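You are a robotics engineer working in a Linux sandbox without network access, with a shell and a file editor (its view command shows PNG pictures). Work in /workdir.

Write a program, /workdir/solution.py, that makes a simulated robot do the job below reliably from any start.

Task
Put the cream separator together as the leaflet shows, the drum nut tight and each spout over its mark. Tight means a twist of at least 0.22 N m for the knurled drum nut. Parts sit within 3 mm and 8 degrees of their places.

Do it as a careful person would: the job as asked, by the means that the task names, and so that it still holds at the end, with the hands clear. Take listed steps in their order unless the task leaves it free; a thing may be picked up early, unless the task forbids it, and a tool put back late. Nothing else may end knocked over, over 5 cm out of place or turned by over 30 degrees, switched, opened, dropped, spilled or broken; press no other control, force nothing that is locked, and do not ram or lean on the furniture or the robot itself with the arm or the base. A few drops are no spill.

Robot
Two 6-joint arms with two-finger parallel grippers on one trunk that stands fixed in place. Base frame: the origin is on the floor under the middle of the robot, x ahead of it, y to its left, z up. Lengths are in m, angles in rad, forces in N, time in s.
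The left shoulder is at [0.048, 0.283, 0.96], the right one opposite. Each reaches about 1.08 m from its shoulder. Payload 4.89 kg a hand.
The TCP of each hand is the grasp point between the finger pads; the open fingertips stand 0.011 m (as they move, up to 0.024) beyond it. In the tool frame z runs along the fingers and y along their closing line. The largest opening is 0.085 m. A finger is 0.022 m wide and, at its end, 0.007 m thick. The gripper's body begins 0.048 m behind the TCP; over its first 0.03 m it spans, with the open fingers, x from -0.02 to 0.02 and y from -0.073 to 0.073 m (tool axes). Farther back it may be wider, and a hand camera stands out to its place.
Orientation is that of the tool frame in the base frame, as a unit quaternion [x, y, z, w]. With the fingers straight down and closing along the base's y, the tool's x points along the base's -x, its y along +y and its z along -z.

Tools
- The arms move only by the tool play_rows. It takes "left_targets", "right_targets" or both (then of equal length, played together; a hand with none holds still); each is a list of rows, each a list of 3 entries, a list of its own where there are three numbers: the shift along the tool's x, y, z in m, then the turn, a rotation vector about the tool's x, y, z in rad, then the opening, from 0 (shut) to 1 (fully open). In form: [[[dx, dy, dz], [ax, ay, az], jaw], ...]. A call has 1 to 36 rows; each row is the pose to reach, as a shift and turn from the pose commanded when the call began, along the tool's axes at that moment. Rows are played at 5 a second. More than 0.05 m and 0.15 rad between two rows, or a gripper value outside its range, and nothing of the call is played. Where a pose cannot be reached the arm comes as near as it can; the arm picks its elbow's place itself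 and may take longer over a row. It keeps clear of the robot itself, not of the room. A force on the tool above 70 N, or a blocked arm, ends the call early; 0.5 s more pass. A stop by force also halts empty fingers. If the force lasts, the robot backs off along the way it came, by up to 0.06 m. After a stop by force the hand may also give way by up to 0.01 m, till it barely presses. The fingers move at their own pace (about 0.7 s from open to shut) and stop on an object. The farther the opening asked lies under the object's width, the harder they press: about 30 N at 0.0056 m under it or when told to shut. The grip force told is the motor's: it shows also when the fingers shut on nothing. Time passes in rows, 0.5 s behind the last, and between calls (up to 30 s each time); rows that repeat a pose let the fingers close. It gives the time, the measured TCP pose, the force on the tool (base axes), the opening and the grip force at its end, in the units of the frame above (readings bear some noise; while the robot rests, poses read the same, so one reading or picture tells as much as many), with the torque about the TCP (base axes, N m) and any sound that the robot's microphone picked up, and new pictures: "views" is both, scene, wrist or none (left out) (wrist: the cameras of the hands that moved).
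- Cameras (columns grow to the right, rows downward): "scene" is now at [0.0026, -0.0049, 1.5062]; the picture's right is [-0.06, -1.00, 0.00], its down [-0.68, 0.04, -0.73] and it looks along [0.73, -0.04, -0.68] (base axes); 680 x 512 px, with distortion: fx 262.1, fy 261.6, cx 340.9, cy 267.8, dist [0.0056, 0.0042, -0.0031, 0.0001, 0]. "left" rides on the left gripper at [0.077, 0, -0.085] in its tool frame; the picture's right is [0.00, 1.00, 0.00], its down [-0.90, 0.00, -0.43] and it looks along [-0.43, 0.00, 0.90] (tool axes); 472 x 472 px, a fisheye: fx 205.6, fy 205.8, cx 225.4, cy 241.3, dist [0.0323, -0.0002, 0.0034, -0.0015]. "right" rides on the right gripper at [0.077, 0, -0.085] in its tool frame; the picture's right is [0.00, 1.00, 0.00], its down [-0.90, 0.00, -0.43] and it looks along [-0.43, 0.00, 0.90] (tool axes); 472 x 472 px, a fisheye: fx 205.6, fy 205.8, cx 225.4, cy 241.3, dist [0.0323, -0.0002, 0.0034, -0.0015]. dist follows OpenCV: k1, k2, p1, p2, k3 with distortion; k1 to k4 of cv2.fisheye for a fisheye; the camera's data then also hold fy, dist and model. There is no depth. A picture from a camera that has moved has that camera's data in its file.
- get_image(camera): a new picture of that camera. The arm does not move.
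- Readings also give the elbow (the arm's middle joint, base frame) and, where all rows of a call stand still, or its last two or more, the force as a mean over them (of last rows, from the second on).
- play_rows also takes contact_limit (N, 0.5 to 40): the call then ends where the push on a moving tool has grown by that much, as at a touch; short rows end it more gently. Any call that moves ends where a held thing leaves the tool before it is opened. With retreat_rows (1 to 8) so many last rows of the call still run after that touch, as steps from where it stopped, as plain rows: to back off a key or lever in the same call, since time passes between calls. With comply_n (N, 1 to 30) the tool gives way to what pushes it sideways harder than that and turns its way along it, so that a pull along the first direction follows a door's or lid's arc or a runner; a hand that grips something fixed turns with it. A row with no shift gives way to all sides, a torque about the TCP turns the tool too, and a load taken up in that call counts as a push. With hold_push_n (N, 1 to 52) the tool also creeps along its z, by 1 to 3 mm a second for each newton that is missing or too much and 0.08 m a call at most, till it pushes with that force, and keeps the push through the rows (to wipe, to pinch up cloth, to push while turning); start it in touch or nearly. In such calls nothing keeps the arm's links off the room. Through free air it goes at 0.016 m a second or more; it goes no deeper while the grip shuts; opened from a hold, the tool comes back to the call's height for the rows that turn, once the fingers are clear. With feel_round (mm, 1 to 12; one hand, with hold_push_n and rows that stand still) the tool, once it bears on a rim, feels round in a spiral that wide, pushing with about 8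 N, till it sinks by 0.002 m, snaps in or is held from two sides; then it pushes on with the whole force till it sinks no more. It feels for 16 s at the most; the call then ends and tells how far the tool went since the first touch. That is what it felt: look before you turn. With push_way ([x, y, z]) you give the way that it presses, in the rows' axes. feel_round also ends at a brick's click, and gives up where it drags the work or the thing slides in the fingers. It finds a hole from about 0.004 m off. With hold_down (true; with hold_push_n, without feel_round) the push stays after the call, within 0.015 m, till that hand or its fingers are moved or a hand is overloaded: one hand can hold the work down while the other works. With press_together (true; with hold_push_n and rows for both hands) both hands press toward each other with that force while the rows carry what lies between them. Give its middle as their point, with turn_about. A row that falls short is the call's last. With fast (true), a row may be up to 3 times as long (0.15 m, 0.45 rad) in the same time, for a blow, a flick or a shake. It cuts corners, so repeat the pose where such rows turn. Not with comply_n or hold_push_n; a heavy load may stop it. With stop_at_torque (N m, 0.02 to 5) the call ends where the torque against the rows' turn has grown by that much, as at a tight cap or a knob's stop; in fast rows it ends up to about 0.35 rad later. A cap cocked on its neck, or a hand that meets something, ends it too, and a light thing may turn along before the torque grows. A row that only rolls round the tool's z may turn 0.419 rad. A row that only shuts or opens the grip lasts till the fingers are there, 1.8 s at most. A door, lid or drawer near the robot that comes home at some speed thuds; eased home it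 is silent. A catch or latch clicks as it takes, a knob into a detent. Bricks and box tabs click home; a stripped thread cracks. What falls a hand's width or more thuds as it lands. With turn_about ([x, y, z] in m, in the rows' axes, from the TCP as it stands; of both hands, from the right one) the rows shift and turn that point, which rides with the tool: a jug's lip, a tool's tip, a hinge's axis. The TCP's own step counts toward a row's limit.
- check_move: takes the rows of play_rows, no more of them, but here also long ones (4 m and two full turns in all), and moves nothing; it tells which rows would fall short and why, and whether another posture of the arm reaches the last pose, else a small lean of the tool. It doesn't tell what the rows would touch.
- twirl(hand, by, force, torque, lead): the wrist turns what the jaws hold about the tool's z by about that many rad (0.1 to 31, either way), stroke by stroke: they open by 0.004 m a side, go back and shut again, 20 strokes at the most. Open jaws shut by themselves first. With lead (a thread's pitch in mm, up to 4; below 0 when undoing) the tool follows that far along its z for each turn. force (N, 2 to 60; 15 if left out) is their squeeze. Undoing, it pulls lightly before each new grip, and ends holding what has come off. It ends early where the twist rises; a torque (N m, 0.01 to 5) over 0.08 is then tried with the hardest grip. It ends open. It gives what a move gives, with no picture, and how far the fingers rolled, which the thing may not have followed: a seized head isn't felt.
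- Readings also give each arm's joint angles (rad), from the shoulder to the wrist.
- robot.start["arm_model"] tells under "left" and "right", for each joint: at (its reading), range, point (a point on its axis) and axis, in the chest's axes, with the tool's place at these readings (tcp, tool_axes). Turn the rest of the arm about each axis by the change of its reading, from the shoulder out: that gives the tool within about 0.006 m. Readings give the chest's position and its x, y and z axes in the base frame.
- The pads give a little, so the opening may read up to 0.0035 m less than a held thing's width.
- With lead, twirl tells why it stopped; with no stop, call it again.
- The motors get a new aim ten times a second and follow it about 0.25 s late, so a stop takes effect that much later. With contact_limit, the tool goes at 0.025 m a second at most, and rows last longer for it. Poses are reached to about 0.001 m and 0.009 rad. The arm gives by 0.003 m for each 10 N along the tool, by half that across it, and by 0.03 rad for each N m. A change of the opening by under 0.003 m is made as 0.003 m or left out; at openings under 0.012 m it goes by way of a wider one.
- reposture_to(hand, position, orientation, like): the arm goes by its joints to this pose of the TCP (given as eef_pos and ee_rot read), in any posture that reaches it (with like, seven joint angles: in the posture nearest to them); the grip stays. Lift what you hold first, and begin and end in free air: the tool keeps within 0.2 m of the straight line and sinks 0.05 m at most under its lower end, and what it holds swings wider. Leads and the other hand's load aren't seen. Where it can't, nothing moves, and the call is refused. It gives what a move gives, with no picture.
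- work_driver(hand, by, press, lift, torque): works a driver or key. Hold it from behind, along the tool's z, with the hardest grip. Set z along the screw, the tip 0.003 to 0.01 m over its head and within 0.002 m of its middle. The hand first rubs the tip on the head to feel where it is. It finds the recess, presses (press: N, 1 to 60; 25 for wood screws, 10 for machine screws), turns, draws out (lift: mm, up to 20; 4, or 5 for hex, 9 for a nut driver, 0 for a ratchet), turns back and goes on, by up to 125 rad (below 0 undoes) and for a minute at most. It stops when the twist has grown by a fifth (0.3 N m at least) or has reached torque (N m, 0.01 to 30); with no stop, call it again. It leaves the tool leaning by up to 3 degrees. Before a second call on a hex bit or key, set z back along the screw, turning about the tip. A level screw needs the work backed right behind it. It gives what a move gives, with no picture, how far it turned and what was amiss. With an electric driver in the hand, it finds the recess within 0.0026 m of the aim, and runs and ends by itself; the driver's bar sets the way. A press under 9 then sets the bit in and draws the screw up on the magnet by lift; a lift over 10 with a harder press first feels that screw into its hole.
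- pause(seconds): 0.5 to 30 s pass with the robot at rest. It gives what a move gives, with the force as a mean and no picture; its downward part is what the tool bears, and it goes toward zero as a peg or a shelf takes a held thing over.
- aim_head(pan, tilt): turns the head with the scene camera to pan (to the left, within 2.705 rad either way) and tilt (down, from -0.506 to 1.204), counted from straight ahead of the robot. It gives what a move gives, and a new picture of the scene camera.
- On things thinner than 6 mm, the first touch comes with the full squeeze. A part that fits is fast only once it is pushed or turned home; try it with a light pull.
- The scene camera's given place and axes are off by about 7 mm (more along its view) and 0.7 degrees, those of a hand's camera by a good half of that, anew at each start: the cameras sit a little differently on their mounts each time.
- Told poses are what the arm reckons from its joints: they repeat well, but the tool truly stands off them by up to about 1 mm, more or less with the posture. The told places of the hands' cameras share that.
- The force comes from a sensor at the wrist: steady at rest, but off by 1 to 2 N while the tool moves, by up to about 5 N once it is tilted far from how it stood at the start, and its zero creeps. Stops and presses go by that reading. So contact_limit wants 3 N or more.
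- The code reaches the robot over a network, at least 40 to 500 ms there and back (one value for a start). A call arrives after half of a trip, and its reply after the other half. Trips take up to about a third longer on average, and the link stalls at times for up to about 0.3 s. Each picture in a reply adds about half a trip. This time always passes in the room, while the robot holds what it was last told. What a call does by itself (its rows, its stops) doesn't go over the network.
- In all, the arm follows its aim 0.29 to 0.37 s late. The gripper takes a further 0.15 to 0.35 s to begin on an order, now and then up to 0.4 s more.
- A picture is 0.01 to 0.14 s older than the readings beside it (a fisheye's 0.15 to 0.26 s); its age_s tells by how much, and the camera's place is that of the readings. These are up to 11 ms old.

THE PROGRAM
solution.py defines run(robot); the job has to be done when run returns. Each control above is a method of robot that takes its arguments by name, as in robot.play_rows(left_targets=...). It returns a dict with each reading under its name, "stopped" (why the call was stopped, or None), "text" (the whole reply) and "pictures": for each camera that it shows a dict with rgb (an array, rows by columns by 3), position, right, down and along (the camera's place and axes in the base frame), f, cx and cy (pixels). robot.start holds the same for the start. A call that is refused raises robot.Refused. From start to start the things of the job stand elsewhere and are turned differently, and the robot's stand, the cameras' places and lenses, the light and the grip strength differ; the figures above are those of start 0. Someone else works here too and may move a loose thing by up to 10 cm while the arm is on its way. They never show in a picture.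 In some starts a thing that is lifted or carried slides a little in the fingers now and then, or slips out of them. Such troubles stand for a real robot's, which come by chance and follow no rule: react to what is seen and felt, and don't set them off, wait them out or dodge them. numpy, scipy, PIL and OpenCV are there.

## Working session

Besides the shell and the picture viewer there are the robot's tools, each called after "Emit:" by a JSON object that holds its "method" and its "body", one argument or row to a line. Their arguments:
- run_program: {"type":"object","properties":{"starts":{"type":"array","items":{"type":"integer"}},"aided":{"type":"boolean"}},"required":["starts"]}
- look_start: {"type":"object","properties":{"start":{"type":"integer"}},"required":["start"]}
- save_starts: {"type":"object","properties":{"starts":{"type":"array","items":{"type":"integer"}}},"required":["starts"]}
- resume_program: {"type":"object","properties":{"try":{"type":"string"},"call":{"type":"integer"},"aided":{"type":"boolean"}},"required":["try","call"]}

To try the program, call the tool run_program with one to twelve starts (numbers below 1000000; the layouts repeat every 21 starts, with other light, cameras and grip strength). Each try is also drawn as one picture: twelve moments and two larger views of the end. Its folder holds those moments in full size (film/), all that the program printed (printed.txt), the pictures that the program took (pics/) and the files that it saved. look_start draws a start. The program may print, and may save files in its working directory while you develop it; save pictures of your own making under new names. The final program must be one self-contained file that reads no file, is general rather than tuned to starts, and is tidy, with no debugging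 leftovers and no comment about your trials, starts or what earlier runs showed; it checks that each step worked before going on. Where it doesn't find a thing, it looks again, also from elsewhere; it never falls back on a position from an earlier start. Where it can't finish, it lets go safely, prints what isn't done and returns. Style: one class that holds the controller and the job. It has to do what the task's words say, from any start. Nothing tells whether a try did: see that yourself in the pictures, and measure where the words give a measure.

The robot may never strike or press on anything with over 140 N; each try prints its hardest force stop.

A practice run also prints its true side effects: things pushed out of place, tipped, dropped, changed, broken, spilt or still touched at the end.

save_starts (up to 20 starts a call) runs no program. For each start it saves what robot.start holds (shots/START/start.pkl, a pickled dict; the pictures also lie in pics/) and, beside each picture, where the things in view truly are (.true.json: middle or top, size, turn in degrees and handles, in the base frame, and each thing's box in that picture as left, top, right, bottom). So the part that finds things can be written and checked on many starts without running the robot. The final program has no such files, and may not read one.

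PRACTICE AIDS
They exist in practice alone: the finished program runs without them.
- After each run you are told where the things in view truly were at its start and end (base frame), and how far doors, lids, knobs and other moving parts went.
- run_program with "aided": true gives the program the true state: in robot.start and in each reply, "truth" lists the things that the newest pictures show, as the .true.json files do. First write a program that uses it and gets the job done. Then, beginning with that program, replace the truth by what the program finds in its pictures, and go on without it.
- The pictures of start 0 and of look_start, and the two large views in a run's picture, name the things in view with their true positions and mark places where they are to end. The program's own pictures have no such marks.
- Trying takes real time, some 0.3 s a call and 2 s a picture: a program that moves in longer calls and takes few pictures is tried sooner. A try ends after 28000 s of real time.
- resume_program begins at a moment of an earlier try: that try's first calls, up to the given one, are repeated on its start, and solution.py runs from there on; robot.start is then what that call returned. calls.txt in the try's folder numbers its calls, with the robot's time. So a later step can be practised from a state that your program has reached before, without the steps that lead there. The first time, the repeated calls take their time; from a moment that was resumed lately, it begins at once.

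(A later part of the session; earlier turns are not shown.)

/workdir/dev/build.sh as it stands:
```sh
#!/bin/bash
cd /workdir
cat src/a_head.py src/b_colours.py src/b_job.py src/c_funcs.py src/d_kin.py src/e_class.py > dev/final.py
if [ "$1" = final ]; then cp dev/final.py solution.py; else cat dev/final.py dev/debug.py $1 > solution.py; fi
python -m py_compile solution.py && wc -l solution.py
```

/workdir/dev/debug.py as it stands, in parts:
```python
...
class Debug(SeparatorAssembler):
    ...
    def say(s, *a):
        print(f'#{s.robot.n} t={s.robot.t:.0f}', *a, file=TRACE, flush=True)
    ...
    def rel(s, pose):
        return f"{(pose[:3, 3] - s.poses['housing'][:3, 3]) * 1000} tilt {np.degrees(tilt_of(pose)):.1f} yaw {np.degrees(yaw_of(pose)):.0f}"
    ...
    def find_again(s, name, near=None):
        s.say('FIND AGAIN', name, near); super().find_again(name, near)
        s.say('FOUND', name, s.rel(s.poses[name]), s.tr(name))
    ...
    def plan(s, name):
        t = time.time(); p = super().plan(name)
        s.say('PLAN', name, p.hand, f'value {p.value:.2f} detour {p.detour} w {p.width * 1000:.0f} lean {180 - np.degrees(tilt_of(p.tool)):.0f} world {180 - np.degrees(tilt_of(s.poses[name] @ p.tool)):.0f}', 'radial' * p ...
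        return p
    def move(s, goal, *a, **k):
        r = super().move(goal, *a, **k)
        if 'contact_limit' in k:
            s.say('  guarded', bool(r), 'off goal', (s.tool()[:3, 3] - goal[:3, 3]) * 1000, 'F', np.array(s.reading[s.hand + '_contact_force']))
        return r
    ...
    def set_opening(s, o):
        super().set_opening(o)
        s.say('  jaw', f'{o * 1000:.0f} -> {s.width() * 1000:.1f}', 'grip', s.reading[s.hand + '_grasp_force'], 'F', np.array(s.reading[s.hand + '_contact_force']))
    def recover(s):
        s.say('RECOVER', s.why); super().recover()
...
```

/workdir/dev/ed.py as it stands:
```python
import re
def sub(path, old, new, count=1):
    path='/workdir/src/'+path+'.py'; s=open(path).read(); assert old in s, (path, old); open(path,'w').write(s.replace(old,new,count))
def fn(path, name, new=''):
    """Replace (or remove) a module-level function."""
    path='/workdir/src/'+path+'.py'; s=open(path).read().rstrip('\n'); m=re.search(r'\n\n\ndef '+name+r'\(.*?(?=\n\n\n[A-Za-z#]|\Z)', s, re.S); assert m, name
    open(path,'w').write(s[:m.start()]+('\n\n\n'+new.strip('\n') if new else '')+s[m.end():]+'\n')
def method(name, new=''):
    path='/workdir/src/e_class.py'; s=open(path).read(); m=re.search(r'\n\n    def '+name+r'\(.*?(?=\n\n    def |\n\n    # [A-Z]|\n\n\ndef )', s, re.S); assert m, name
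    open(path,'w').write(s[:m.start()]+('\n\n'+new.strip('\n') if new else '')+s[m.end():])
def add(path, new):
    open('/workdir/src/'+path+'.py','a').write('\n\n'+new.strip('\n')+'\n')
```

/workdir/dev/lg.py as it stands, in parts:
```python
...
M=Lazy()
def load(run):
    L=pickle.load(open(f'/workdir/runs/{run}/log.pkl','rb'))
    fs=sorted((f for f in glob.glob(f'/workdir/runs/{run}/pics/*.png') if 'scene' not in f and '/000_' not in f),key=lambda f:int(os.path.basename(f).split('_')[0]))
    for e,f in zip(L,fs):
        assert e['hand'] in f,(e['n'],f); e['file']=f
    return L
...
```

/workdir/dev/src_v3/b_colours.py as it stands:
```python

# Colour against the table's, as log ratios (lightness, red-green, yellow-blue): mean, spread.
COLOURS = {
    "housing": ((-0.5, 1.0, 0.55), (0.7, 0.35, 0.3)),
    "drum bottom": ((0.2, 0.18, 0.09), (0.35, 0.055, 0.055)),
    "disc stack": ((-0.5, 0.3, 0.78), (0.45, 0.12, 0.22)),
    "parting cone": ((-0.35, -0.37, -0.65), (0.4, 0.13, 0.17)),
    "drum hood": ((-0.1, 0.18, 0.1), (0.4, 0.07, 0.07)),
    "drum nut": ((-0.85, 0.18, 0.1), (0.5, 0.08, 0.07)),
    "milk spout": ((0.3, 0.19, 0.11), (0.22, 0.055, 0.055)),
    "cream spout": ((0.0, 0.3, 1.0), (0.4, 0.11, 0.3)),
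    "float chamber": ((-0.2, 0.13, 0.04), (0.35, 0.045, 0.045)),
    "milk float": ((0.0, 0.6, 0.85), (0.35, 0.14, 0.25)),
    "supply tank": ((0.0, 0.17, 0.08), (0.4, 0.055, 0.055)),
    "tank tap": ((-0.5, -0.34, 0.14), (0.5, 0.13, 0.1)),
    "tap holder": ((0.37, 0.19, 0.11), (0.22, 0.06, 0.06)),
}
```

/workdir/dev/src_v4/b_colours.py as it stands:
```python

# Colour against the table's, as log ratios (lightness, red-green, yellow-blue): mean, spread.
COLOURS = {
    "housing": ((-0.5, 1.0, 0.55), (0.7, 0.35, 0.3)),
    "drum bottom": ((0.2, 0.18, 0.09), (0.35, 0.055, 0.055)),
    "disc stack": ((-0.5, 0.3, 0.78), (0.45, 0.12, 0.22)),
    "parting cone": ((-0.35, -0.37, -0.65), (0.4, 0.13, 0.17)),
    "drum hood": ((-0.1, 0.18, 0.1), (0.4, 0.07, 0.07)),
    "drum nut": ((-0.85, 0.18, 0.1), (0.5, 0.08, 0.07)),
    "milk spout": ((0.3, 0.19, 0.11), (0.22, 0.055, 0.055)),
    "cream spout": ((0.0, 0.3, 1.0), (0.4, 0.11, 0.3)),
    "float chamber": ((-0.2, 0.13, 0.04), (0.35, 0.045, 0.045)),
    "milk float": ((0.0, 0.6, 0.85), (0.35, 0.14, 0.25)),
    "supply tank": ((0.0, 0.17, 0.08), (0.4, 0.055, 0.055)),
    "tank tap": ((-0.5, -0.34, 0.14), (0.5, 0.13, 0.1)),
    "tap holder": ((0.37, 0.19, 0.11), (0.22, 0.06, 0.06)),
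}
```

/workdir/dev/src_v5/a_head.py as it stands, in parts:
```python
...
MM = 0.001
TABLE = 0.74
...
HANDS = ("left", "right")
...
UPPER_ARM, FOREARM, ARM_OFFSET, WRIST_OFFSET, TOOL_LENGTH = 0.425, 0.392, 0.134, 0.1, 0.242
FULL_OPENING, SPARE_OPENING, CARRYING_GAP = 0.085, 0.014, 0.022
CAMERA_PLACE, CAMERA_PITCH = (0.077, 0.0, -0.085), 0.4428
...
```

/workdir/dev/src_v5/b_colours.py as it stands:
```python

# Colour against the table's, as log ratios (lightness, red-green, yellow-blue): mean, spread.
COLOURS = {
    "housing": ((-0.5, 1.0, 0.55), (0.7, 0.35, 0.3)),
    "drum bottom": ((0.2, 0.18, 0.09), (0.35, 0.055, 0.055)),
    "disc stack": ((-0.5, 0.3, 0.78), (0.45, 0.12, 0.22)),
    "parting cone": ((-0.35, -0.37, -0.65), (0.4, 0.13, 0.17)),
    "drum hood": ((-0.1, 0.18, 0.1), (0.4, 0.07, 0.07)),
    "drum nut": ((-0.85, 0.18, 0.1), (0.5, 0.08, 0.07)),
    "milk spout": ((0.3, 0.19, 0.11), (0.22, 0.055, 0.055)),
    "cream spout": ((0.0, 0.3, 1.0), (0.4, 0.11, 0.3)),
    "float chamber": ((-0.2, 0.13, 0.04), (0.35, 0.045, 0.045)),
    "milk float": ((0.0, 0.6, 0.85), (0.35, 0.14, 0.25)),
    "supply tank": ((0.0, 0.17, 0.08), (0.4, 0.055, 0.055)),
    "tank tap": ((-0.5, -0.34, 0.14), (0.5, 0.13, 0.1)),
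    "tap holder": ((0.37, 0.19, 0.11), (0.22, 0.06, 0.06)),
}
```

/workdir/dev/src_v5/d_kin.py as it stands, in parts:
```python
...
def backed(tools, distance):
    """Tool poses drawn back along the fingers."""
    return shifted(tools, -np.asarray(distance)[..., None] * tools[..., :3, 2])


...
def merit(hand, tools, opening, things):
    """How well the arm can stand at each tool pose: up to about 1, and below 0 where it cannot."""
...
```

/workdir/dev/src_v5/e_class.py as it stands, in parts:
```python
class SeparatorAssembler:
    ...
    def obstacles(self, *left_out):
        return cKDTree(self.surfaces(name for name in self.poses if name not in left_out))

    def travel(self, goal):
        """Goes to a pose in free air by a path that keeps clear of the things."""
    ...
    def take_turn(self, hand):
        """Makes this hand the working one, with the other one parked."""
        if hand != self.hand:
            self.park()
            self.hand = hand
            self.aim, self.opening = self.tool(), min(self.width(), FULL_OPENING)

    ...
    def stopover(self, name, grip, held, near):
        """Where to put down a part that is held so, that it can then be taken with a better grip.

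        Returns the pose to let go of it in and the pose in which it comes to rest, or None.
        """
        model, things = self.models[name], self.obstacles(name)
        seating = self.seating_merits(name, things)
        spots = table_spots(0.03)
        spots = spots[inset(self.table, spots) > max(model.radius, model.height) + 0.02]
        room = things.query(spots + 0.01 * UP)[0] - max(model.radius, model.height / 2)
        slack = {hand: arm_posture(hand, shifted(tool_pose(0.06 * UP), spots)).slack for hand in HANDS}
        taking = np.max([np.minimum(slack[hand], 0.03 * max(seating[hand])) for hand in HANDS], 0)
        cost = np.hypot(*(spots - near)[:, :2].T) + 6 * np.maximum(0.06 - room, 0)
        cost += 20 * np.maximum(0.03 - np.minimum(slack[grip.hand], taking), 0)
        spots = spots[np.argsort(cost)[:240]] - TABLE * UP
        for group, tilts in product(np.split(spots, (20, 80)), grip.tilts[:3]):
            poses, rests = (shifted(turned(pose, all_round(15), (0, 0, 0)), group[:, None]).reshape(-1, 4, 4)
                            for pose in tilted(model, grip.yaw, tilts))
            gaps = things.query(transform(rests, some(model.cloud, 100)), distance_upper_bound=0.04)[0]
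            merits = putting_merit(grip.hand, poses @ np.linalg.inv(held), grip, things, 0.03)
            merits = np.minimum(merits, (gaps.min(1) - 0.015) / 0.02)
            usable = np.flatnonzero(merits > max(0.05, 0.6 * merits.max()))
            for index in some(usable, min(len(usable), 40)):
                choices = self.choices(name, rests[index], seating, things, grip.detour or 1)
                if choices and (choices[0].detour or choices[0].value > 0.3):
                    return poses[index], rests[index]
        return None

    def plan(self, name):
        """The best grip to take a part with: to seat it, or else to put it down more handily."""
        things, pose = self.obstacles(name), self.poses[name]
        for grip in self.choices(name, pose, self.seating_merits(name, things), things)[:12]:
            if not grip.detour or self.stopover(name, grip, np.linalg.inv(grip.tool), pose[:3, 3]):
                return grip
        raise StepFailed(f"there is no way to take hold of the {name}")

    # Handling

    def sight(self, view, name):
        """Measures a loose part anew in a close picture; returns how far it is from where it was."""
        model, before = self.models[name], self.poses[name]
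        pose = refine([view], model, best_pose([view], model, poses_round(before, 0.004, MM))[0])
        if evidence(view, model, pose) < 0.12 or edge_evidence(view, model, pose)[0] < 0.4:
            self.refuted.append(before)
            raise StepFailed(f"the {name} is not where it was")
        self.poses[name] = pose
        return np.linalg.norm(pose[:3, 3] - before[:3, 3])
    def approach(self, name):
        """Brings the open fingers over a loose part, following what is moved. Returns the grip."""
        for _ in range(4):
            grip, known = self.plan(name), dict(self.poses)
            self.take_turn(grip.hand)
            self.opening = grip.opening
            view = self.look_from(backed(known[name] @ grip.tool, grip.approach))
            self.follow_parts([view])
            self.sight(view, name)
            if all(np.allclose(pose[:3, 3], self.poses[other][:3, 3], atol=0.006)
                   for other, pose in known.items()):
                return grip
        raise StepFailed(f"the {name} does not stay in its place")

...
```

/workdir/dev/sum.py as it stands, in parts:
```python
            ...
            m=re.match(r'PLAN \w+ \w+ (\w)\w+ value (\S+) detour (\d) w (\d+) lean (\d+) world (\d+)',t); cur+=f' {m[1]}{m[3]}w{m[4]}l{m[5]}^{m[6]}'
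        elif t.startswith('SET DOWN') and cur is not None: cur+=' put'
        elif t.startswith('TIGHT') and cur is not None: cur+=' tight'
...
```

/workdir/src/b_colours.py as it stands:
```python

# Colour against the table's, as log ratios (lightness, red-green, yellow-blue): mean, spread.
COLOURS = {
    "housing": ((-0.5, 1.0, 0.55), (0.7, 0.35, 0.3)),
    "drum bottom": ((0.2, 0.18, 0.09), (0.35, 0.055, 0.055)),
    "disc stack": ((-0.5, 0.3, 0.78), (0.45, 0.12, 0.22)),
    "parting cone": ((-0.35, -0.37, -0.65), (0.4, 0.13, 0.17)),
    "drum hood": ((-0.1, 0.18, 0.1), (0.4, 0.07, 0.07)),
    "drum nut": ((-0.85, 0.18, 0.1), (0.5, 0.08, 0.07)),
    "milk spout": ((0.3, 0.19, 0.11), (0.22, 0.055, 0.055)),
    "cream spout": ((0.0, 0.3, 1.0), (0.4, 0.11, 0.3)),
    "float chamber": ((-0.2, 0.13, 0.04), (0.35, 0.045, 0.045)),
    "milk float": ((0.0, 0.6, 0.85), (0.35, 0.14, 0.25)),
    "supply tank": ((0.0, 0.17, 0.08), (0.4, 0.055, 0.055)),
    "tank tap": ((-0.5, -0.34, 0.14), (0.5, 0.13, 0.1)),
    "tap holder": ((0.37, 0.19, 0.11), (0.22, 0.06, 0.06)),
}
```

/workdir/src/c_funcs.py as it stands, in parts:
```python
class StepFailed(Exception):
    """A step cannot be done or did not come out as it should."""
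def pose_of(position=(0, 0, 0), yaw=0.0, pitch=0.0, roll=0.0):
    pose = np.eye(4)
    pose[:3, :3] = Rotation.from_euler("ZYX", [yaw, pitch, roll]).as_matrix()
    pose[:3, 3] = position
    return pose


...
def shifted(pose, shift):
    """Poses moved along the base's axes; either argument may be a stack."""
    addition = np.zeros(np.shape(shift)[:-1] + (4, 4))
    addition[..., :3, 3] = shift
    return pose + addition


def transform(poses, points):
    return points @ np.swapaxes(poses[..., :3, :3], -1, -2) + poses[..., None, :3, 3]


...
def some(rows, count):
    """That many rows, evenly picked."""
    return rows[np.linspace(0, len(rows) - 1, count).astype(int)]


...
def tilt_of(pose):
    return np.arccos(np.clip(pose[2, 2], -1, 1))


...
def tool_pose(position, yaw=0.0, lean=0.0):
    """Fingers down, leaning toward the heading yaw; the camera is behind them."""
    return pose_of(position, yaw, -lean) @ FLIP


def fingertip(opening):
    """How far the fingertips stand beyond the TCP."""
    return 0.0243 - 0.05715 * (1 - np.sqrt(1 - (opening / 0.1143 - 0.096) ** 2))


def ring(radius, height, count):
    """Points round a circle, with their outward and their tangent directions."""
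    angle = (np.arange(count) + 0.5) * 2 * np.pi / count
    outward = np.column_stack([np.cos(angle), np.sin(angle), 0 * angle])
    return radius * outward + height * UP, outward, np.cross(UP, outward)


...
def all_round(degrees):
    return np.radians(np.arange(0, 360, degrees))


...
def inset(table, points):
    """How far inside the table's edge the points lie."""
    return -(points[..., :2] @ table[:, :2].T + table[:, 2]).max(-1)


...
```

```bash
cd /workdir; export OMP_NUM_THREADS=1; cat > /tmp/e1.py <<'E'
exec(open('/workdir/dev/ed.py').read())
add('d_kin','''
def pushes(hand, points, things, table):
    """Ways to push a body, given by its surface points, into the open with shut fingers.

    Yields each way's merit with the tool's pose at its start and the direction.
    """
    middle, shares = points.mean(0), np.linspace(0.25, 1, 4)[:, None]
    postures = backed(np.array([tool_pose((0, 0, 0), yaw, lean) for yaw, lean
                                in product(all_round(30), (0, 0.25, 0.5))]), fingertip(0))
    for way in ring(1, 0, 24)[1]:
        room = (things.query(points + shares[..., None] * PUSH * way)[0] / shares).min()
        if room < 0.006 or inset(table, middle + PUSH * way) < 0.08:
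            continue
        start = middle - (((middle - points) @ way).max() + 0.018) * way
        tools = shifted(postures, (*start[:2], TABLE + 0.009))
        poses = [backed(tools, back) for back in (0, 0.03, 0.06)]
        poses += [shifted(tools, share * (PUSH + 0.02) * way) for share in shares]
        merits = merit(hand, np.array(poses), 0, things).min(0)
        yield min(merits.max(), room / 0.03), tools[merits.argmax()], way
''')
sub('a_head','FULL_OPENING, SPARE_OPENING, CARRYING_GAP = 0.085, 0.014, 0.022','FULL_OPENING, SPARE_OPENING, CARRYING_GAP, PUSH = 0.085, 0.014, 0.022, 0.07')
sub('e_class','''        raise StepFailed(f"there is no way to take hold of the {name}")

    # Handling
''','''        return None

    # Handling

    def push_aside(self, name):
        """Pushes a part that lies too close to other things to be gripped into the open."""
        points, things = transform(self.poses[name], some(self.models[name].cloud, 200)), self.obstacles(name)
        ways = [(hand, *way) for hand in HANDS for way in pushes(hand, points, things, self.table)
                if way[0] > 0]
        if not ways or points[:, 2].min() > TABLE + 0.005:
            raise StepFailed(f"there is no way to take hold of the {name}")
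        hand, _, start, way = max(ways, key=lambda entry: entry[1])
        self.take_turn(hand)
        self.set_opening(0)
        self.travel(backed(start, 0.06))
        if not self.move(start, 0.005, contact_limit=6):
            self.move(shifted(start, (PUSH + 0.02) * way), 0.005, contact_limit=10)
        self.move(backed(self.aim, 0.06), 0.012)
        self.find_again(name, points.mean(0) + PUSH * way)
''')
sub('e_class','''            grip, known = self.plan(name), dict(self.poses)
''','''            grip, known = self.plan(name), dict(self.poses)
            if grip is None:
                self.push_aside(name)
                continue
''')
E
python /tmp/e1.py
python - <<'E'
s=open('/workdir/dev/debug.py').read()
s=s.replace("""p = super().plan(name)
""","""p = super().plan(name)
        if p is None: s.say('NOPLAN', name, s.rel(s.poses[name])); return None
""")
s=s.replace("    def recover(s):","""    def push_aside(s, name):
        s.say('PUSH', name); super().push_aside(name)
    def recover(s):""")
open('/workdir/dev/debug.py','w').write(s)
s=open('/workdir/dev/sum.py').read()
s=s.replace("        elif t.startswith('SET DOWN')","        elif t.startswith('PUSH'): cur=(cur or f'  #{n}')+' PUSH'\n        elif t.startswith('SET DOWN')")
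open('/workdir/dev/sum.py','w').write(s)
E
cat > /tmp/t.py <<'E'
exec(open('dev/lg.py').read())
L=load('014_start7'); e=L[-1]
for e in L[::-1]:
    if 'disc stack' in e['poses'] and tilt_of(e['poses']['disc stack'])>1: break
else: e=None
P=dict(L[-1]['poses']); H=P['housing']
pose=pose_of(H[:3,3]+np.array([75,68,36])*MM,np.radians(160),np.radians(120))
print(os.popen("grep -m2 FOUND runs/014_start7/trace.txt").read())
pts=transform(pose,some(M['disc stack'].cloud,200)); print(pts.mean(0)-H[:3,3],pts[:,2].min())
things=cKDTree(np.vstack([transform(p,M[k].cloud) for k,p in P.items() if k!='disc stack']))
table=ConvexHull(np.array([[0.55,-0.7],[1.2,-0.7],[1.2,0.7],[0.55,0.7]])).equations
t=time.time()
for hand in HANDS:
    for v,tool,way in pushes(hand,pts,things,table): print(hand,round(v,2),way,tool[:3,2])
print(time.time()-t)
E
timeout 500 python /tmp/t.py
```

```text
#70 t=144 FOUND drum bottom [-20.4 184.2   0. ] tilt 0.0 yaw 143 true [-19.8 184.7   0. ] tilt 0 yaw -90.0
#151 t=311 FOUND disc stack [76.2 68.  36.3] tilt 119.4 yaw -22 true [ 57.2  75.7 -26. ] tilt 119 yaw -249.0

[0.06 0.07 0.03] 0.7405337734183562
left -1.0 [-0.13  0.99  0.  ] [ 0.  0. -1.]
left -1.0 [-0.38  0.92  0.  ] [ 0.  0. -1.]
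right -1.0 [-0.13  0.99  0.  ] [ 0.  0. -1.]
right -1.0 [-0.38  0.92  0.  ] [ 0.  0. -1.]
0.11906075477600098
```

```bash
cd /workdir; export OMP_NUM_THREADS=1; cat > /tmp/e1.py <<'E'
exec(open('/workdir/dev/ed.py').read())
fn('d_kin','pushes','''
def pushes(hand, points, things, table):
    """Ways to push a body, given by its surface points, into the open with shut fingers.

    Yields each way's merit with the tool's pose at its start and the direction.
    """
    middle, shares = points.mean(0), np.linspace(0, 1, 6)[:, None]
    postures = backed(np.array([tool_pose((0, 0, 0), yaw, lean) for yaw, lean
                                in product(all_round(30), (0, 0.25, 0.5))]), fingertip(0))
    for way in ring(1, 0, 36)[1]:
        room = things.query(middle + shares * PUSH * way)[0]
        if room.min() < 0.85 * room[0] or inset(table, middle + PUSH * way) < 0.08:
            continue
        start = middle - (((middle - points) @ way).max() + 0.016) * way
        tools = shifted(postures, (*start[:2], TABLE + 0.009))
        poses = [backed(tools, back) for back in (0.03, 0.06)]
        poses += [shifted(tools, share * (PUSH + 0.016) * way) for share in shares]
        merits = merit(hand, np.array(poses), 0, things).min(0)
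        yield min(merits.max(), (room[-1] - room[0]) / 0.03), tools[merits.argmax()], way
''')
sub('e_class','(PUSH + 0.02) * way','(PUSH + 0.016) * way')
E
python /tmp/e1.py; timeout 500 python /tmp/t.py; python - <<'E'
exec(open('/workdir/dev/lg.py').read())
L=load('014_start7'); P=L[-1]['poses']
for k,p in P.items(): print(k,(p[:3,3]-P['housing'][:3,3])*1000)
E
```

```text
#70 t=144 FOUND drum bottom [-20.4 184.2   0. ] tilt 0.0 yaw 143 true [-19.8 184.7   0. ] tilt 0 yaw -90.0
#151 t=311 FOUND disc stack [76.2 68.  36.3] tilt 119.4 yaw -22 true [ 57.2  75.7 -26. ] tilt 119 yaw -249.0

[0.06 0.07 0.03] 0.7405337734183562
left -1.0 [0.09 1.   0.  ] [ 0.  0. -1.]
left -1.0 [-0.09  1.    0.  ] [ 0.  0. -1.]
left -1.0 [-0.26  0.97  0.  ] [ 0.  0. -1.]
left -1.0 [-0.42  0.91  0.  ] [ 0.  0. -1.]
left 0.44 [-0.57  0.82  0.  ] [-0.   -0.48 -0.88]
left 0.68 [-0.71  0.71  0.  ] [-0.   -0.48 -0.88]
left 0.58 [-0.82  0.57  0.  ] [-0.   -0.48 -0.88]
left 0.25 [-0.91  0.42  0.  ] [-0.   -0.48 -0.88]
left 0.22 [ 0.57 -0.82  0.  ] [-0.   -0.48 -0.88]
left 0.56 [ 0.71 -0.71  0.  ] [-0.   -0.48 -0.88]
left 0.68 [ 0.82 -0.57  0.  ] [-0.   -0.48 -0.88]
left 0.43 [ 0.91 -0.42  0.  ] [-0.   -0.48 -0.88]
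left 0.03 [ 0.97 -0.26  0.  ] [ 0.24 -0.42 -0.88]
right -1.0 [0.09 1.   0.  ] [ 0.  0. -1.]
right -1.0 [-0.09  1.    0.  ] [ 0.  0. -1.]
right -1.0 [-0.26  0.97  0.  ] [ 0.  0. -1.]
right -1.0 [-0.42  0.91  0.  ] [ 0.  0. -1.]
right -1.0 [-0.57  0.82  0.  ] [ 0.  0. -1.]
right -1.0 [-0.71  0.71  0.  ] [ 0.  0. -1.]
right -1.0 [-0.82  0.57  0.  ] [ 0.  0. -1.]
right -1.0 [-0.91  0.42  0.  ] [ 0.  0. -1.]
right -1.0 [ 0.57 -0.82  0.  ] [ 0.  0. -1.]
right -1.0 [ 0.71 -0.71  0.  ] [ 0.  0. -1.]
right -1.0 [ 0.82 -0.57  0.  ] [ 0.  0. -1.]
right -1.0 [ 0.91 -0.42  0.  ] [ 0.  0. -1.]
right -1.0 [ 0.97 -0.26  0.  ] [ 0.  0. -1.]
0.31441617012023926
housing [0. 0. 0.]
parting cone [-119.94  428.63    0.  ]
cream spout [157.97 136.04   0.  ]
drum nut [-181.11  295.86    0.  ]
milk float [ 65.3  471.33   0.  ]
drum hood [-149.62   30.8     0.  ]
supply tank [  91.51 -468.83    0.  ]
float chamber [ 110.32 -156.57    0.  ]
milk spout [-131.93 -225.88    0.  ]
tap holder [-103.96 -390.9     0.  ]
tank tap [ -92.4  -485.96    0.  ]
drum bottom [-0.07 -0.46 76.  ]
disc stack [  0.   0. 154.]
```

```bash
cd /workdir; sed -i 's/^DROP_P, DROP_LOW, DROP_PARTS = .*/DROP_P, DROP_LOW, DROP_PARTS = 0.45, 0.25, list(STEPS)/; s/^SEED = .*/SEED = 5/' dev/drops.py; dev/build.sh dev/drops.py; awk 'length>108 {print FILENAME": "length}' src/*.py | sort | uniq -c | wc -l
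```

```text
1977 solution.py
3
```

Emit:
{"method": "run_program", "body": {
  "starts": [0,1,2,3,4,5,6,7,8,9,10,11],
  "aided": true
}}

```text
start 0: the program ran to its end; ended at 1368 s after 562 calls; force stops 0; side effects: none; picture: runs/019_start0/film.png
truly, at the start (base frame, m): drum bottom middle [0.929, 0.132, 0.779], turned -19.0 degrees; disc stack middle [0.759, 0.311, 0.764], turned -93.0 degrees; parting cone middle [0.653, 0.379, 0.758], turned 26.0 degrees; drum hood middle [0.731, 0.171, 0.77], turned -83.0 degrees; milk spout middle [0.672, -0.231, 0.754], turned 3.0 degrees; cream spout middle [0.971, 0.342, 0.754], turned -63.0 degrees; float chamber middle [0.855, -0.197, 0.76], turned 97.0 degrees; milk float middle [0.808, 0.419, 0.752], turned -101.0 degrees; supply tank middle [0.961, -0.466, 0.781], turned 110.0 degrees; tank tap middle [0.73, -0.507, 0.785], turned -147.0 degrees; knurled drum nut middle [0.804, 0.528, 0.747], turned -7.0 degrees; tap holder middle [0.695, -0.39, 0.756], turned -90.0 degrees
truly, at the end (base frame, m): milk spout middle [0.777, 0.028, 0.854], turned -140.0 degrees; cream spout middle [0.776, -0.027, 0.876], turned -40.0 degrees; float chamber middle [0.8, 0.0, 0.904], turned 117.0 degrees; milk float middle [0.785, 0.377, 0.752], turned -101.0 degrees; supply tank middle [0.961, -0.466, 0.781], turned 110.0 degrees; tank tap middle [0.73, -0.507, 0.785], turned -147.0 degrees; tap holder middle [0.695, -0.39, 0.756], turned -90.0 degrees
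Trying again: the drum bottom was dropped.
Trying again: the disc stack was dropped.
Trying again: the drum hood was dropped.
Trying again: the drum nut was dropped.
Trying again: the milk spout was dropped.
Trying again: the cream spout was dropped.
Stopped: row 1 steps farther than a row can; nothing moved.
Not in place: milk float, supply tank, tank tap
seated 8 calls 561 time 1368.2 real 1708

start 1: the program ran to its end; ended at 2076 s after 848 calls; force stops 0; side effects: none; picture: runs/019_start1/film.png
truly, at the start (base frame, m): drum bottom middle [0.753, 0.2, 0.779], turned 4.0 degrees; disc stack middle [0.703, 0.082, 0.764], turned -127.0 degrees; parting cone middle [0.658, 0.498, 0.758], turned 126.0 degrees; drum hood middle [0.936, 0.073, 0.77], turned 162.0 degrees; milk spout middle [0.647, -0.167, 0.754], turned -42.0 degrees; cream spout middle [1.012, 0.281, 0.754], turned -107.0 degrees; float chamber middle [0.846, -0.244, 0.76], turned -7.0 degrees; milk float middle [0.79, 0.464, 0.752], turned 11.0 degrees; supply tank middle [0.901, -0.455, 0.781], turned 66.0 degrees; tank tap middle [0.631, -0.344, 0.785], turned -63.0 degrees; knurled drum nut middle [0.623, 0.275, 0.747], turned 108.0 degrees
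truly, at the end (base frame, m): milk spout middle [0.777, 0.028, 0.854], turned -140.0 degrees; cream spout middle [0.777, -0.027, 0.876], turned -40.0 degrees; float chamber middle [0.8, 0.0, 0.904], turned 21.0 degrees; milk float middle [0.8, 0.0, 0.913], turned -29.0 degrees; supply tank middle [0.8, -0.001, 0.959], turned 88.0 degrees; tank tap middle [0.8, -0.001, 0.977], turned -89.0 degrees; tap holder middle [0.695, -0.39, 0.756], turned -90.0 degrees
Trying again: the disc stack slipped out of the fingers.
Trying again: the disc stack was dropped.
Trying again: the disc stack is not where it was.
Trying again: the drum nut was dropped.
Trying again: the cream spout was dropped.
Trying again: the float chamber was dropped.
Trying again: the supply tank slipped out of the fingers.
Trying again: the tank tap slipped out of the fingers.
Trying again: the tank tap does not seem to sit in its place.
seated 11 calls 848 time 2076.1 real 2306

start 2: the program ran to its end; ended at 7710 s after 2168 calls; force stops 0; side effects: none; picture: runs/019_start2/film.png
truly, at the start (base frame, m): drum bottom middle [0.655, 0.0, 0.779], turned 84.0 degrees; disc stack middle [0.738, 0.194, 0.764], turned 133.0 degrees; parting cone middle [0.772, 0.326, 0.758], turned -76.0 degrees; drum hood middle [0.941, 0.017, 0.77], turned 25.0 degrees; milk spout middle [0.667, -0.215, 0.754], turned 31.0 degrees; cream spout middle [0.992, 0.319, 0.754], turned 83.0 degrees; float chamber middle [0.865, -0.144, 0.76], turned -94.0 degrees; milk float middle [0.632, 0.411, 0.752], turned -119.0 degrees; supply tank middle [0.931, -0.373, 0.781], turned -113.0 degrees; tank tap middle [0.748, -0.536, 0.785], turned -91.0 degrees; knurled drum nut middle [0.834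, 0.502, 0.747], turned 77.0 degrees; tap holder middle [0.695, -0.39, 0.756], turned -90.0 degrees
truly, at the end (base frame, m): drum bottom middle [0.8, 0.0, 0.855], turned 83.0 degrees; drum hood middle [0.8, 0.0, 0.852], turned -117.0 degrees; milk spout middle [0.667, -0.215, 0.754], turned 31.0 degrees; cream spout middle [0.992, 0.319, 0.754], turned 83.0 degrees; float chamber middle [0.865, -0.144, 0.76], turned -94.0 degrees; milk float middle [0.632, 0.411, 0.752], turned -119.0 degrees; supply tank middle [0.931, -0.373, 0.781], turned -113.0 degrees; tank tap middle [0.748, -0.536, 0.785], turned -91.0 degrees; knurled drum nut middle [0.799, 0.0, 0.889], turned 25.0 degrees; tap holder middle [0.695, -0.39, 0.756], turned -90.0 degrees
Trying again: the disc stack was dropped.
Trying again: the drum hood was dropped.
Trying again: the drum hood slipped out of the fingers.
Trying again: the drum nut was dropped.
Trying again: the drum nut does not go down to its seat.
Trying again: the drum nut does not go down to its seat.
Trying again: the drum nut does not go down to its seat.
Trying again: the drum nut does not go down to its seat.
Trying again: the drum nut does not go down to its seat.
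Trying again: the drum nut does not go down to its seat.
Trying again: the drum nut does not go down to its seat.
Trying again: the drum nut does not go down to its seat.
Trying again: the drum nut does not go down to its seat.
Trying again: the drum nut does not go down to its seat.
Trying again: the drum nut does not go down to its seat.
Trying again: the drum nut does not go down to its seat.
Trying again: the drum nut does not go down to its seat.
Trying again: the drum nut has not come tight.
Trying again: the drum nut has not come tight.
Trying again: the drum nut has not come tight.
Trying again: the drum nut has not come tight.
Trying again: the drum nut has not come tight.
Trying again: the drum nut has not come tight.
Trying again: the drum nut has not come tight.
Trying again: the drum nut has not come tight.
Trying again: the drum nut has not come tight.
Trying again: the drum nut has not come tight.
Trying again: the drum nut has not come tight.
Trying again: the drum nut has not come tight.
Trying again: the drum nut has not come tight.
Trying again: the drum nut has not come tight.
Stopped: the drum nut could not be seated.
Not in place: drum nut, milk spout, cream spout, float chamber, milk float, supply tank, tank tap
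seated 4 calls 2168 time 7710.2 real 15492

start 3: the program ran to its end; ended at 1782 s after 689 calls; force stops 0; side effects: none; picture: runs/019_start3/film.png
truly, at the start (base frame, m): drum bottom middle [0.836, 0.144, 0.779], turned 70.0 degrees; disc stack middle [0.975, 0.091, 0.764], turned -38.0 degrees; parting cone middle [0.701, 0.41, 0.758], turned -84.0 degrees; drum hood middle [0.654, -0.008, 0.77], turned 109.0 degrees; milk spout middle [0.716, -0.236, 0.754], turned -109.0 degrees; cream spout middle [1.044, 0.327, 0.754], turned -18.0 degrees; float chamber middle [0.933, -0.176, 0.76], turned -122.0 degrees; milk float middle [0.87, 0.522, 0.752], turned 148.0 degrees; supply tank middle [0.86, -0.471, 0.781], turned -108.0 degrees; tank tap middle [0.948, -0.312, 0.785], turned 41.0 degrees; knurled drum nut middle [0.856, 0.317, 0.747], turned 21.0 degrees; tap holder middle [0.695, -0.39, 0.756], turned -90.0 degrees
truly, at the end (base frame, m): milk spout middle [0.777, 0.027, 0.854], turned -141.0 degrees; cream spout middle [0.777, -0.027, 0.876], turned -40.0 degrees; float chamber middle [0.8, 0.0, 0.904], turned -83.0 degrees; supply tank middle [0.8, 0.0, 0.959], turned -68.0 degrees; tank tap middle [0.8, 0.0, 0.977], turned 23.0 degrees; tap holder middle [0.695, -0.39, 0.756], turned -90.0 degrees
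Trying again: the drum bottom was dropped.
Trying again: the milk spout was dropped.
Trying again: the float chamber was dropped.
Trying again: the tank tap was dropped.
Trying again: the tank tap does not seem to sit in its place.
seated 11 calls 689 time 1782.1 real 2015

start 4: the program ran to its end; ended at 8151 s after 1639 calls; force stops 1, the hardest at 70 N; side effects: none; picture: runs/019_start4/film.png
truly, at the start (base frame, m): drum bottom middle [0.953, -0.057, 0.779], turned -24.0 degrees; disc stack middle [0.804, 0.156, 0.764], turned 84.0 degrees; parting cone middle [0.648, 0.327, 0.758], turned -32.0 degrees; drum hood middle [0.641, -0.061, 0.77], turned 108.0 degrees; milk spout middle [0.695, -0.303, 0.754], turned -38.0 degrees; cream spout middle [1.023, 0.126, 0.754], turned 108.0 degrees; float chamber middle [0.949, -0.292, 0.76], turned 96.0 degrees; milk float middle [0.751, 0.059, 0.752], turned 137.0 degrees; supply tank middle [0.862, -0.568, 0.781], turned 117.0 degrees; tank tap middle [0.974, -0.397, 0.785], turned 42.0 degrees; knurled drum nut middle [0.854, 0.338, 0.747], turned -42.0 degrees; tap holder middle [0.695, -0.49, 0.756], turned -90.0 degrees
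truly, at the end (base frame, m): drum bottom middle [0.8, -0.1, 0.855], turned -37.0 degrees; drum hood middle [0.801, -0.1, 0.852], turned 71.0 degrees; milk spout middle [0.695, -0.303, 0.754], turned -38.0 degrees; cream spout middle [1.023, 0.126, 0.754], turned 108.0 degrees; float chamber middle [0.949, -0.292, 0.76], turned 96.0 degrees; milk float middle [0.751, 0.059, 0.752], turned 137.0 degrees; supply tank middle [0.862, -0.568, 0.781], turned 117.0 degrees; tank tap middle [0.974, -0.397, 0.785], turned 42.0 degrees; knurled drum nut middle [0.799, -0.099, 0.889], turned -63.0 degrees; tap holder middle [0.695, -0.49, 0.756], turned -90.0 degrees
Trying again: the drum bottom is not where it was.
Trying again: the disc stack was dropped.
Trying again: the drum nut was dropped.
Trying again: the drum nut does not go down to its seat.
Trying again: the drum nut does not go down to its seat.
Trying again: the drum nut does not go down to its seat.
Trying again: the drum nut does not go down to its seat.
Trying again: the drum nut does not go down to its seat.
Trying again: the drum nut does not go down to its seat.
Trying again: the drum nut does not go down to its seat.
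Trying again: the drum nut has not come tight.
Trying again: the drum nut has not come tight.
Trying again: the drum nut has not come tight.
Trying again: the drum nut has not come tight.
Trying again: the drum nut has not come tight.
Trying again: the drum nut has not come tight.
Trying again: the drum nut has not come tight.
Trying again: the drum nut has not come tight.
Trying again: the drum nut has not come tight.
Trying again: the drum nut has not come tight.
Trying again: the drum nut has not come tight.
Trying again: the drum nut has not come tight.
Trying again: the drum nut has not come tight.
Trying again: the drum nut has not come tight.
Trying again: the drum nut has not come tight.
Trying again: the drum nut has not come tight.
Trying again: the drum nut has not come tight.
Trying again: the drum nut has not come tight.
Trying again: the drum nut has not come tight.
Trying again: the drum nut has not come tight.
Stopped: the drum nut could not be seated.
Not in place: drum nut, milk spout, cream spout, float chamber, milk float, supply tank, tank tap
seated 4 calls 1639 time 8151.4 real 15343

start 5: the program ran to its end; ended at 1592 s after 650 calls; force stops 0; side effects: none; picture: runs/019_start5/film.png
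truly, at the start (base frame, m): drum bottom middle [0.637, 0.184, 0.779], turned 24.0 degrees; disc stack middle [0.644, 0.463, 0.764], turned -102.0 degrees; parting cone middle [0.74, 0.562, 0.758], turned 180.0 degrees; drum hood middle [0.941, 0.142, 0.77], turned 60.0 degrees; milk spout middle [0.684, -0.182, 0.754], turned -49.0 degrees; cream spout middle [0.924, 0.468, 0.754], turned -135.0 degrees; float chamber middle [0.939, -0.044, 0.76], turned -61.0 degrees; milk float middle [0.733, 0.425, 0.752], turned -155.0 degrees; supply tank middle [0.926, -0.418, 0.781], turned 159.0 degrees; tank tap middle [0.849, -0.231, 0.785], turned 78.0 degrees; knurled drum nut middle [0.739, 0.199, 0.747], turned -101.0 degrees; tap holder middle [0.695, -0.34, 0.756], turned -90.0 degrees
truly, at the end (base frame, m): milk spout middle [0.778, 0.078, 0.854], turned -140.0 degrees; cream spout middle [0.777, 0.023, 0.876], turned -41.0 degrees; float chamber middle [0.8, 0.05, 0.904], turned -51.0 degrees; supply tank middle [0.801, 0.05, 0.959], turned -161.0 degrees; tank tap middle [0.801, 0.05, 0.977], turned -102.0 degrees; tap holder middle [0.695, -0.34, 0.756], turned -90.0 degrees
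Trying again: the disc stack was dropped.
Trying again: the parting cone was dropped.
Trying again: the drum nut was dropped.
Trying again: the milk spout was dropped.
Trying again: the tank tap was dropped.
Trying again: the tank tap does not seem to sit in its place.
seated 11 calls 650 time 1592.1 real 1892

start 6: the program ran to its end; ended at 2740 s after 1080 calls; force stops 0; side effects: none; picture: runs/019_start6/film.png
truly, at the start (base frame, m): drum bottom middle [0.662, 0.189, 0.779], turned 83.0 degrees; disc stack middle [0.661, -0.028, 0.764], turned -99.0 degrees; parting cone middle [0.67, 0.402, 0.758], turned -14.0 degrees; drum hood middle [0.778, 0.132, 0.77], turned 6.0 degrees; milk spout middle [0.7, -0.22, 0.754], turned 5.0 degrees; cream spout middle [0.927, 0.274, 0.754], turned -171.0 degrees; float chamber middle [0.862, -0.289, 0.76], turned -90.0 degrees; milk float middle [0.981, 0.087, 0.752], turned -81.0 degrees; supply tank middle [0.869, -0.533, 0.781], turned 162.0 degrees; tank tap middle [0.611, -0.356, 0.75], turned -155.0 degrees; knurled drum nut middle [1.057, 0.152, 0.747], turned 172.0 degrees; tap holder middle [0.663, -0.404, 0.756], turned -119.0 degrees
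truly, at the end (base frame, m): milk spout middle [0.778, -0.022, 0.854], turned -140.0 degrees; cream spout middle [0.779, -0.077, 0.876], turned -38.0 degrees; float chamber middle [0.801, -0.049, 0.904], turned -70.0 degrees; supply tank middle [0.801, -0.05, 0.959], turned -164.0 degrees; tank tap middle [0.611, -0.356, 0.75], turned -155.0 degrees; tap holder middle [0.663, -0.404, 0.756], turned -119.0 degrees
Trying again: the disc stack was dropped.
Trying again: the parting cone was dropped.
Trying again: the drum hood was dropped.
Trying again: the drum nut was dropped.
Trying again: the milk spout was dropped.
Trying again: the cream spout was dropped.
Trying again: the supply tank was dropped.
Trying again: the tank tap is not where it was.
Trying again: the tank tap is not where it was.
Stopped: the tank tap is lost.
Not in place: tank tap
seated 10 calls 1080 time 2740.1 real 2866

start 7: the program ran to its end; ended at 2152 s after 901 calls; force stops 0; side effects: none; picture: runs/019_start7/film.png
truly, at the start (base frame, m): drum bottom middle [0.809, 0.175, 0.779], turned 6.0 degrees; disc stack middle [0.68, 0.162, 0.764], turned -176.0 degrees; parting cone middle [0.68, 0.43, 0.758], turned 56.0 degrees; drum hood middle [0.65, 0.032, 0.77], turned -78.0 degrees; milk spout middle [0.704, -0.223, 0.754], turned 92.0 degrees; cream spout middle [0.959, 0.172, 0.754], turned 180.0 degrees; float chamber middle [0.911, -0.157, 0.76], turned -97.0 degrees; milk float middle [0.866, 0.472, 0.752], turned -164.0 degrees; supply tank middle [0.89, -0.469, 0.781], turned -153.0 degrees; tank tap middle [0.705, -0.485, 0.785], turned 60.0 degrees; knurled drum nut middle [0.619, 0.297, 0.747], turned 136.0 degrees; tap holder middle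 [0.695, -0.39, 0.756], turned -90.0 degrees
truly, at the end (base frame, m): milk spout middle [0.777, 0.028, 0.854], turned -140.0 degrees; cream spout middle [0.777, -0.027, 0.876], turned -40.0 degrees; float chamber middle [0.8, 0.0, 0.904], turned -87.0 degrees; supply tank middle [0.8, 0.0, 0.959], turned -113.0 degrees; tank tap middle [0.801, 0.001, 0.977], turned -55.0 degrees; tap holder middle [0.695, -0.39, 0.756], turned -90.0 degrees
Trying again: the parting cone was dropped.
Trying again: the milk spout was dropped.
Trying again: the cream spout was dropped.
Trying again: the cream spout has moved.
Trying again: the cream spout has moved.
Trying again: the cream spout has moved.
Trying again: the milk float was dropped.
Trying again: the tank tap was dropped.
seated 11 calls 901 time 2152.1 real 2408

start 8: the program ran to its end; ended at 1740 s after 682 calls; force stops 0; side effects: none; picture: runs/019_start8/film.png
truly, at the start (base frame, m): drum bottom middle [0.956, 0.113, 0.779], turned -132.0 degrees; disc stack middle [0.656, 0.289, 0.764], turned 72.0 degrees; parting cone middle [0.741, 0.452, 0.758], turned 110.0 degrees; drum hood middle [0.839, 0.248, 0.77], turned -95.0 degrees; milk spout middle [0.674, -0.073, 0.754], turned 173.0 degrees; cream spout middle [1.021, 0.307, 0.754], turned 111.0 degrees; float chamber middle [0.888, -0.124, 0.76], turned -8.0 degrees; milk float middle [0.929, 0.464, 0.752], turned -45.0 degrees; supply tank middle [0.864, -0.353, 0.781], turned -55.0 degrees; tank tap middle [0.692, -0.406, 0.785], turned 177.0 degrees; knurled drum nut middle [0.703, 0.174, 0.747], turned 80.0 degrees; tap holder middle [0.695, -0.34, 0.756], turned -90.0 degrees
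truly, at the end (base frame, m): milk spout middle [0.777, 0.077, 0.854], turned -140.0 degrees; cream spout middle [0.777, 0.023, 0.876], turned -41.0 degrees; float chamber middle [0.801, 0.05, 0.904], turned 5.0 degrees; supply tank middle [0.801, 0.05, 0.959], turned -29.0 degrees; tank tap middle [0.801, 0.05, 0.977], turned 155.0 degrees; tap holder middle [0.695, -0.34, 0.756], turned -90.0 degrees
Trying again: the milk spout was dropped.
Trying again: the cream spout was dropped.
Trying again: the milk float was dropped.
Trying again: the milk float slipped out of the fingers.
Trying again: the supply tank was dropped.
Trying again: the tank tap was dropped.
Trying again: the tank tap does not seem to sit in its place.
seated 11 calls 682 time 1739.7 real 1967

start 9: the program ran to its end; ended at 1472 s after 566 calls; force stops 0; side effects: none; picture: runs/019_start9/film.png
truly, at the start (base frame, m): drum bottom middle [0.708, 0.2, 0.779], turned 155.0 degrees; disc stack middle [0.855, 0.229, 0.764], turned 97.0 degrees; parting cone middle [0.827, 0.524, 0.758], turned 133.0 degrees; drum hood middle [0.858, 0.119, 0.77], turned 94.0 degrees; milk spout middle [0.696, -0.033, 0.754], turned 176.0 degrees; cream spout middle [1.103, 0.292, 0.754], turned 107.0 degrees; float chamber middle [0.711, -0.255, 0.76], turned -11.0 degrees; milk float middle [0.839, 0.333, 0.752], turned 60.0 degrees; supply tank middle [0.961, -0.344, 0.781], turned 105.0 degrees; tank tap middle [0.809, -0.424, 0.785], turned 31.0 degrees; knurled drum nut middle [0.762, 0.349, 0.747], turned -36.0 degrees
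truly, at the end (base frame, m): milk spout middle [0.826, 0.029, 0.854], turned -140.0 degrees; cream spout middle [0.825, -0.026, 0.876], turned -41.0 degrees; float chamber middle [0.85, 0.0, 0.904], turned 8.0 degrees; milk float middle [0.849, 0.001, 0.913], turned 37.0 degrees; supply tank middle [0.85, 0.0, 0.959], turned 57.0 degrees; tank tap middle [0.851, 0.0, 0.977], turned 8.0 degrees; tap holder middle [0.745, -0.39, 0.756], turned -90.0 degrees
Trying again: the drum nut was dropped.
Trying again: the milk spout was dropped.
Trying again: the supply tank was dropped.
Trying again: the tank tap slipped out of the fingers.
Trying again: the tank tap does not seem to sit in its place.
seated 11 calls 566 time 1471.7 real 1755

start 10: the program ran to its end; ended at 4329 s after 1673 calls; force stops 0; side effects: none; picture: runs/019_start10/film.png
truly, at the start (base frame, m): drum bottom middle [0.668, 0.082, 0.779], turned -38.0 degrees; disc stack middle [0.849, 0.22, 0.764], turned -36.0 degrees; parting cone middle [0.754, 0.437, 0.758], turned -154.0 degrees; drum hood middle [0.936, 0.096, 0.77], turned 150.0 degrees; milk spout middle [0.715, -0.157, 0.754], turned -179.0 degrees; cream spout middle [0.984, 0.395, 0.754], turned 84.0 degrees; float chamber middle [0.9, -0.164, 0.76], turned 177.0 degrees; milk float middle [0.728, 0.325, 0.752], turned 117.0 degrees; supply tank middle [0.982, -0.363, 0.781], turned -105.0 degrees; tank tap middle [0.785, -0.412, 0.785], turned 75.0 degrees; knurled drum nut middle [0.637, 0.366, 0.747], turned 106.0 degrees; tap holder middle [0.695, -0.34, 0.756], turned -90.0 degrees
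truly, at the end (base frame, m): drum bottom middle [0.8, 0.05, 0.855], turned 90.0 degrees; drum hood middle [0.8, 0.051, 0.852], turned 131.0 degrees; milk spout middle [0.969, -0.121, 0.784], turned -162.0 degrees; cream spout middle [0.776, 0.024, 0.854], turned -41.0 degrees; float chamber middle [0.901, -0.167, 0.76], turned 177.0 degrees; milk float middle [0.728, 0.325, 0.752], turned 117.0 degrees; supply tank middle [0.982, -0.363, 0.781], turned -105.0 degrees; tank tap middle [0.785, -0.412, 0.785], turned 75.0 degrees; knurled drum nut middle [0.8, 0.05, 0.889], turned 73.0 degrees; tap holder middle [0.695, -0.34, 0.756], turned -90.0 degrees
Trying again: the drum bottom was dropped.
Trying again: the drum hood was dropped.
Trying again: the drum nut was dropped.
Trying again: the cream spout was dropped.
Trying again: the cream spout is not where it was.
Trying again: the cream spout has moved.
Trying again: the cream spout is not where it was.
Trying again: the cream spout has moved.
Trying again: the cream spout is not between the fingers.
Trying again: the cream spout does not seem to sit in its place.
Stopped: the cream spout is lost.
Not in place: cream spout, float chamber, milk float, supply tank, tank tap
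seated 6 calls 1673 time 4328.9 real 4260

start 11: the program ran to its end; ended at 1427 s after 568 calls; force stops 0; side effects: none; picture: runs/019_start11/film.png
truly, at the start (base frame, m): drum bottom middle [0.627, 0.133, 0.779], turned 86.0 degrees; disc stack middle [0.679, 0.272, 0.764], turned -16.0 degrees; parting cone middle [0.898, 0.363, 0.758], turned 174.0 degrees; drum hood middle [0.828, 0.2, 0.77], turned 101.0 degrees; milk spout middle [0.686, -0.243, 0.754], turned 7.0 degrees; cream spout middle [1.065, 0.236, 0.754], turned 145.0 degrees; float chamber middle [0.872, -0.17, 0.76], turned 44.0 degrees; milk float middle [0.721, 0.478, 0.752], turned 33.0 degrees; supply tank middle [0.883, -0.405, 0.781], turned -92.0 degrees; tank tap middle [0.74, -0.506, 0.785], turned 44.0 degrees; knurled drum nut middle [0.818, 0.329, 0.747], turned 73.0 degrees; tap holder middle [0.695, -0.39, 0.756], turned -90.0 degrees
truly, at the end (base frame, m): milk spout middle [0.777, 0.028, 0.854], turned -139.0 degrees; cream spout middle [0.778, -0.027, 0.876], turned -39.0 degrees; float chamber middle [0.8, 0.0, 0.904], turned 55.0 degrees; milk float middle [0.801, 0.001, 0.913], turned -98.0 degrees; supply tank middle [0.801, 0.0, 0.959], turned -52.0 degrees; tank tap middle [0.801, 0.0, 0.977], turned 2.0 degrees; tap holder middle [0.695, -0.39, 0.756], turned -90.0 degrees
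Trying again: the drum bottom was dropped.
Trying again: the drum hood was dropped.
Trying again: the cream spout was dropped.
Trying again: the tank tap was dropped.
Trying again: the tank tap does not seem to sit in its place.
seated 11 calls 568 time 1427.0 real 1702
```

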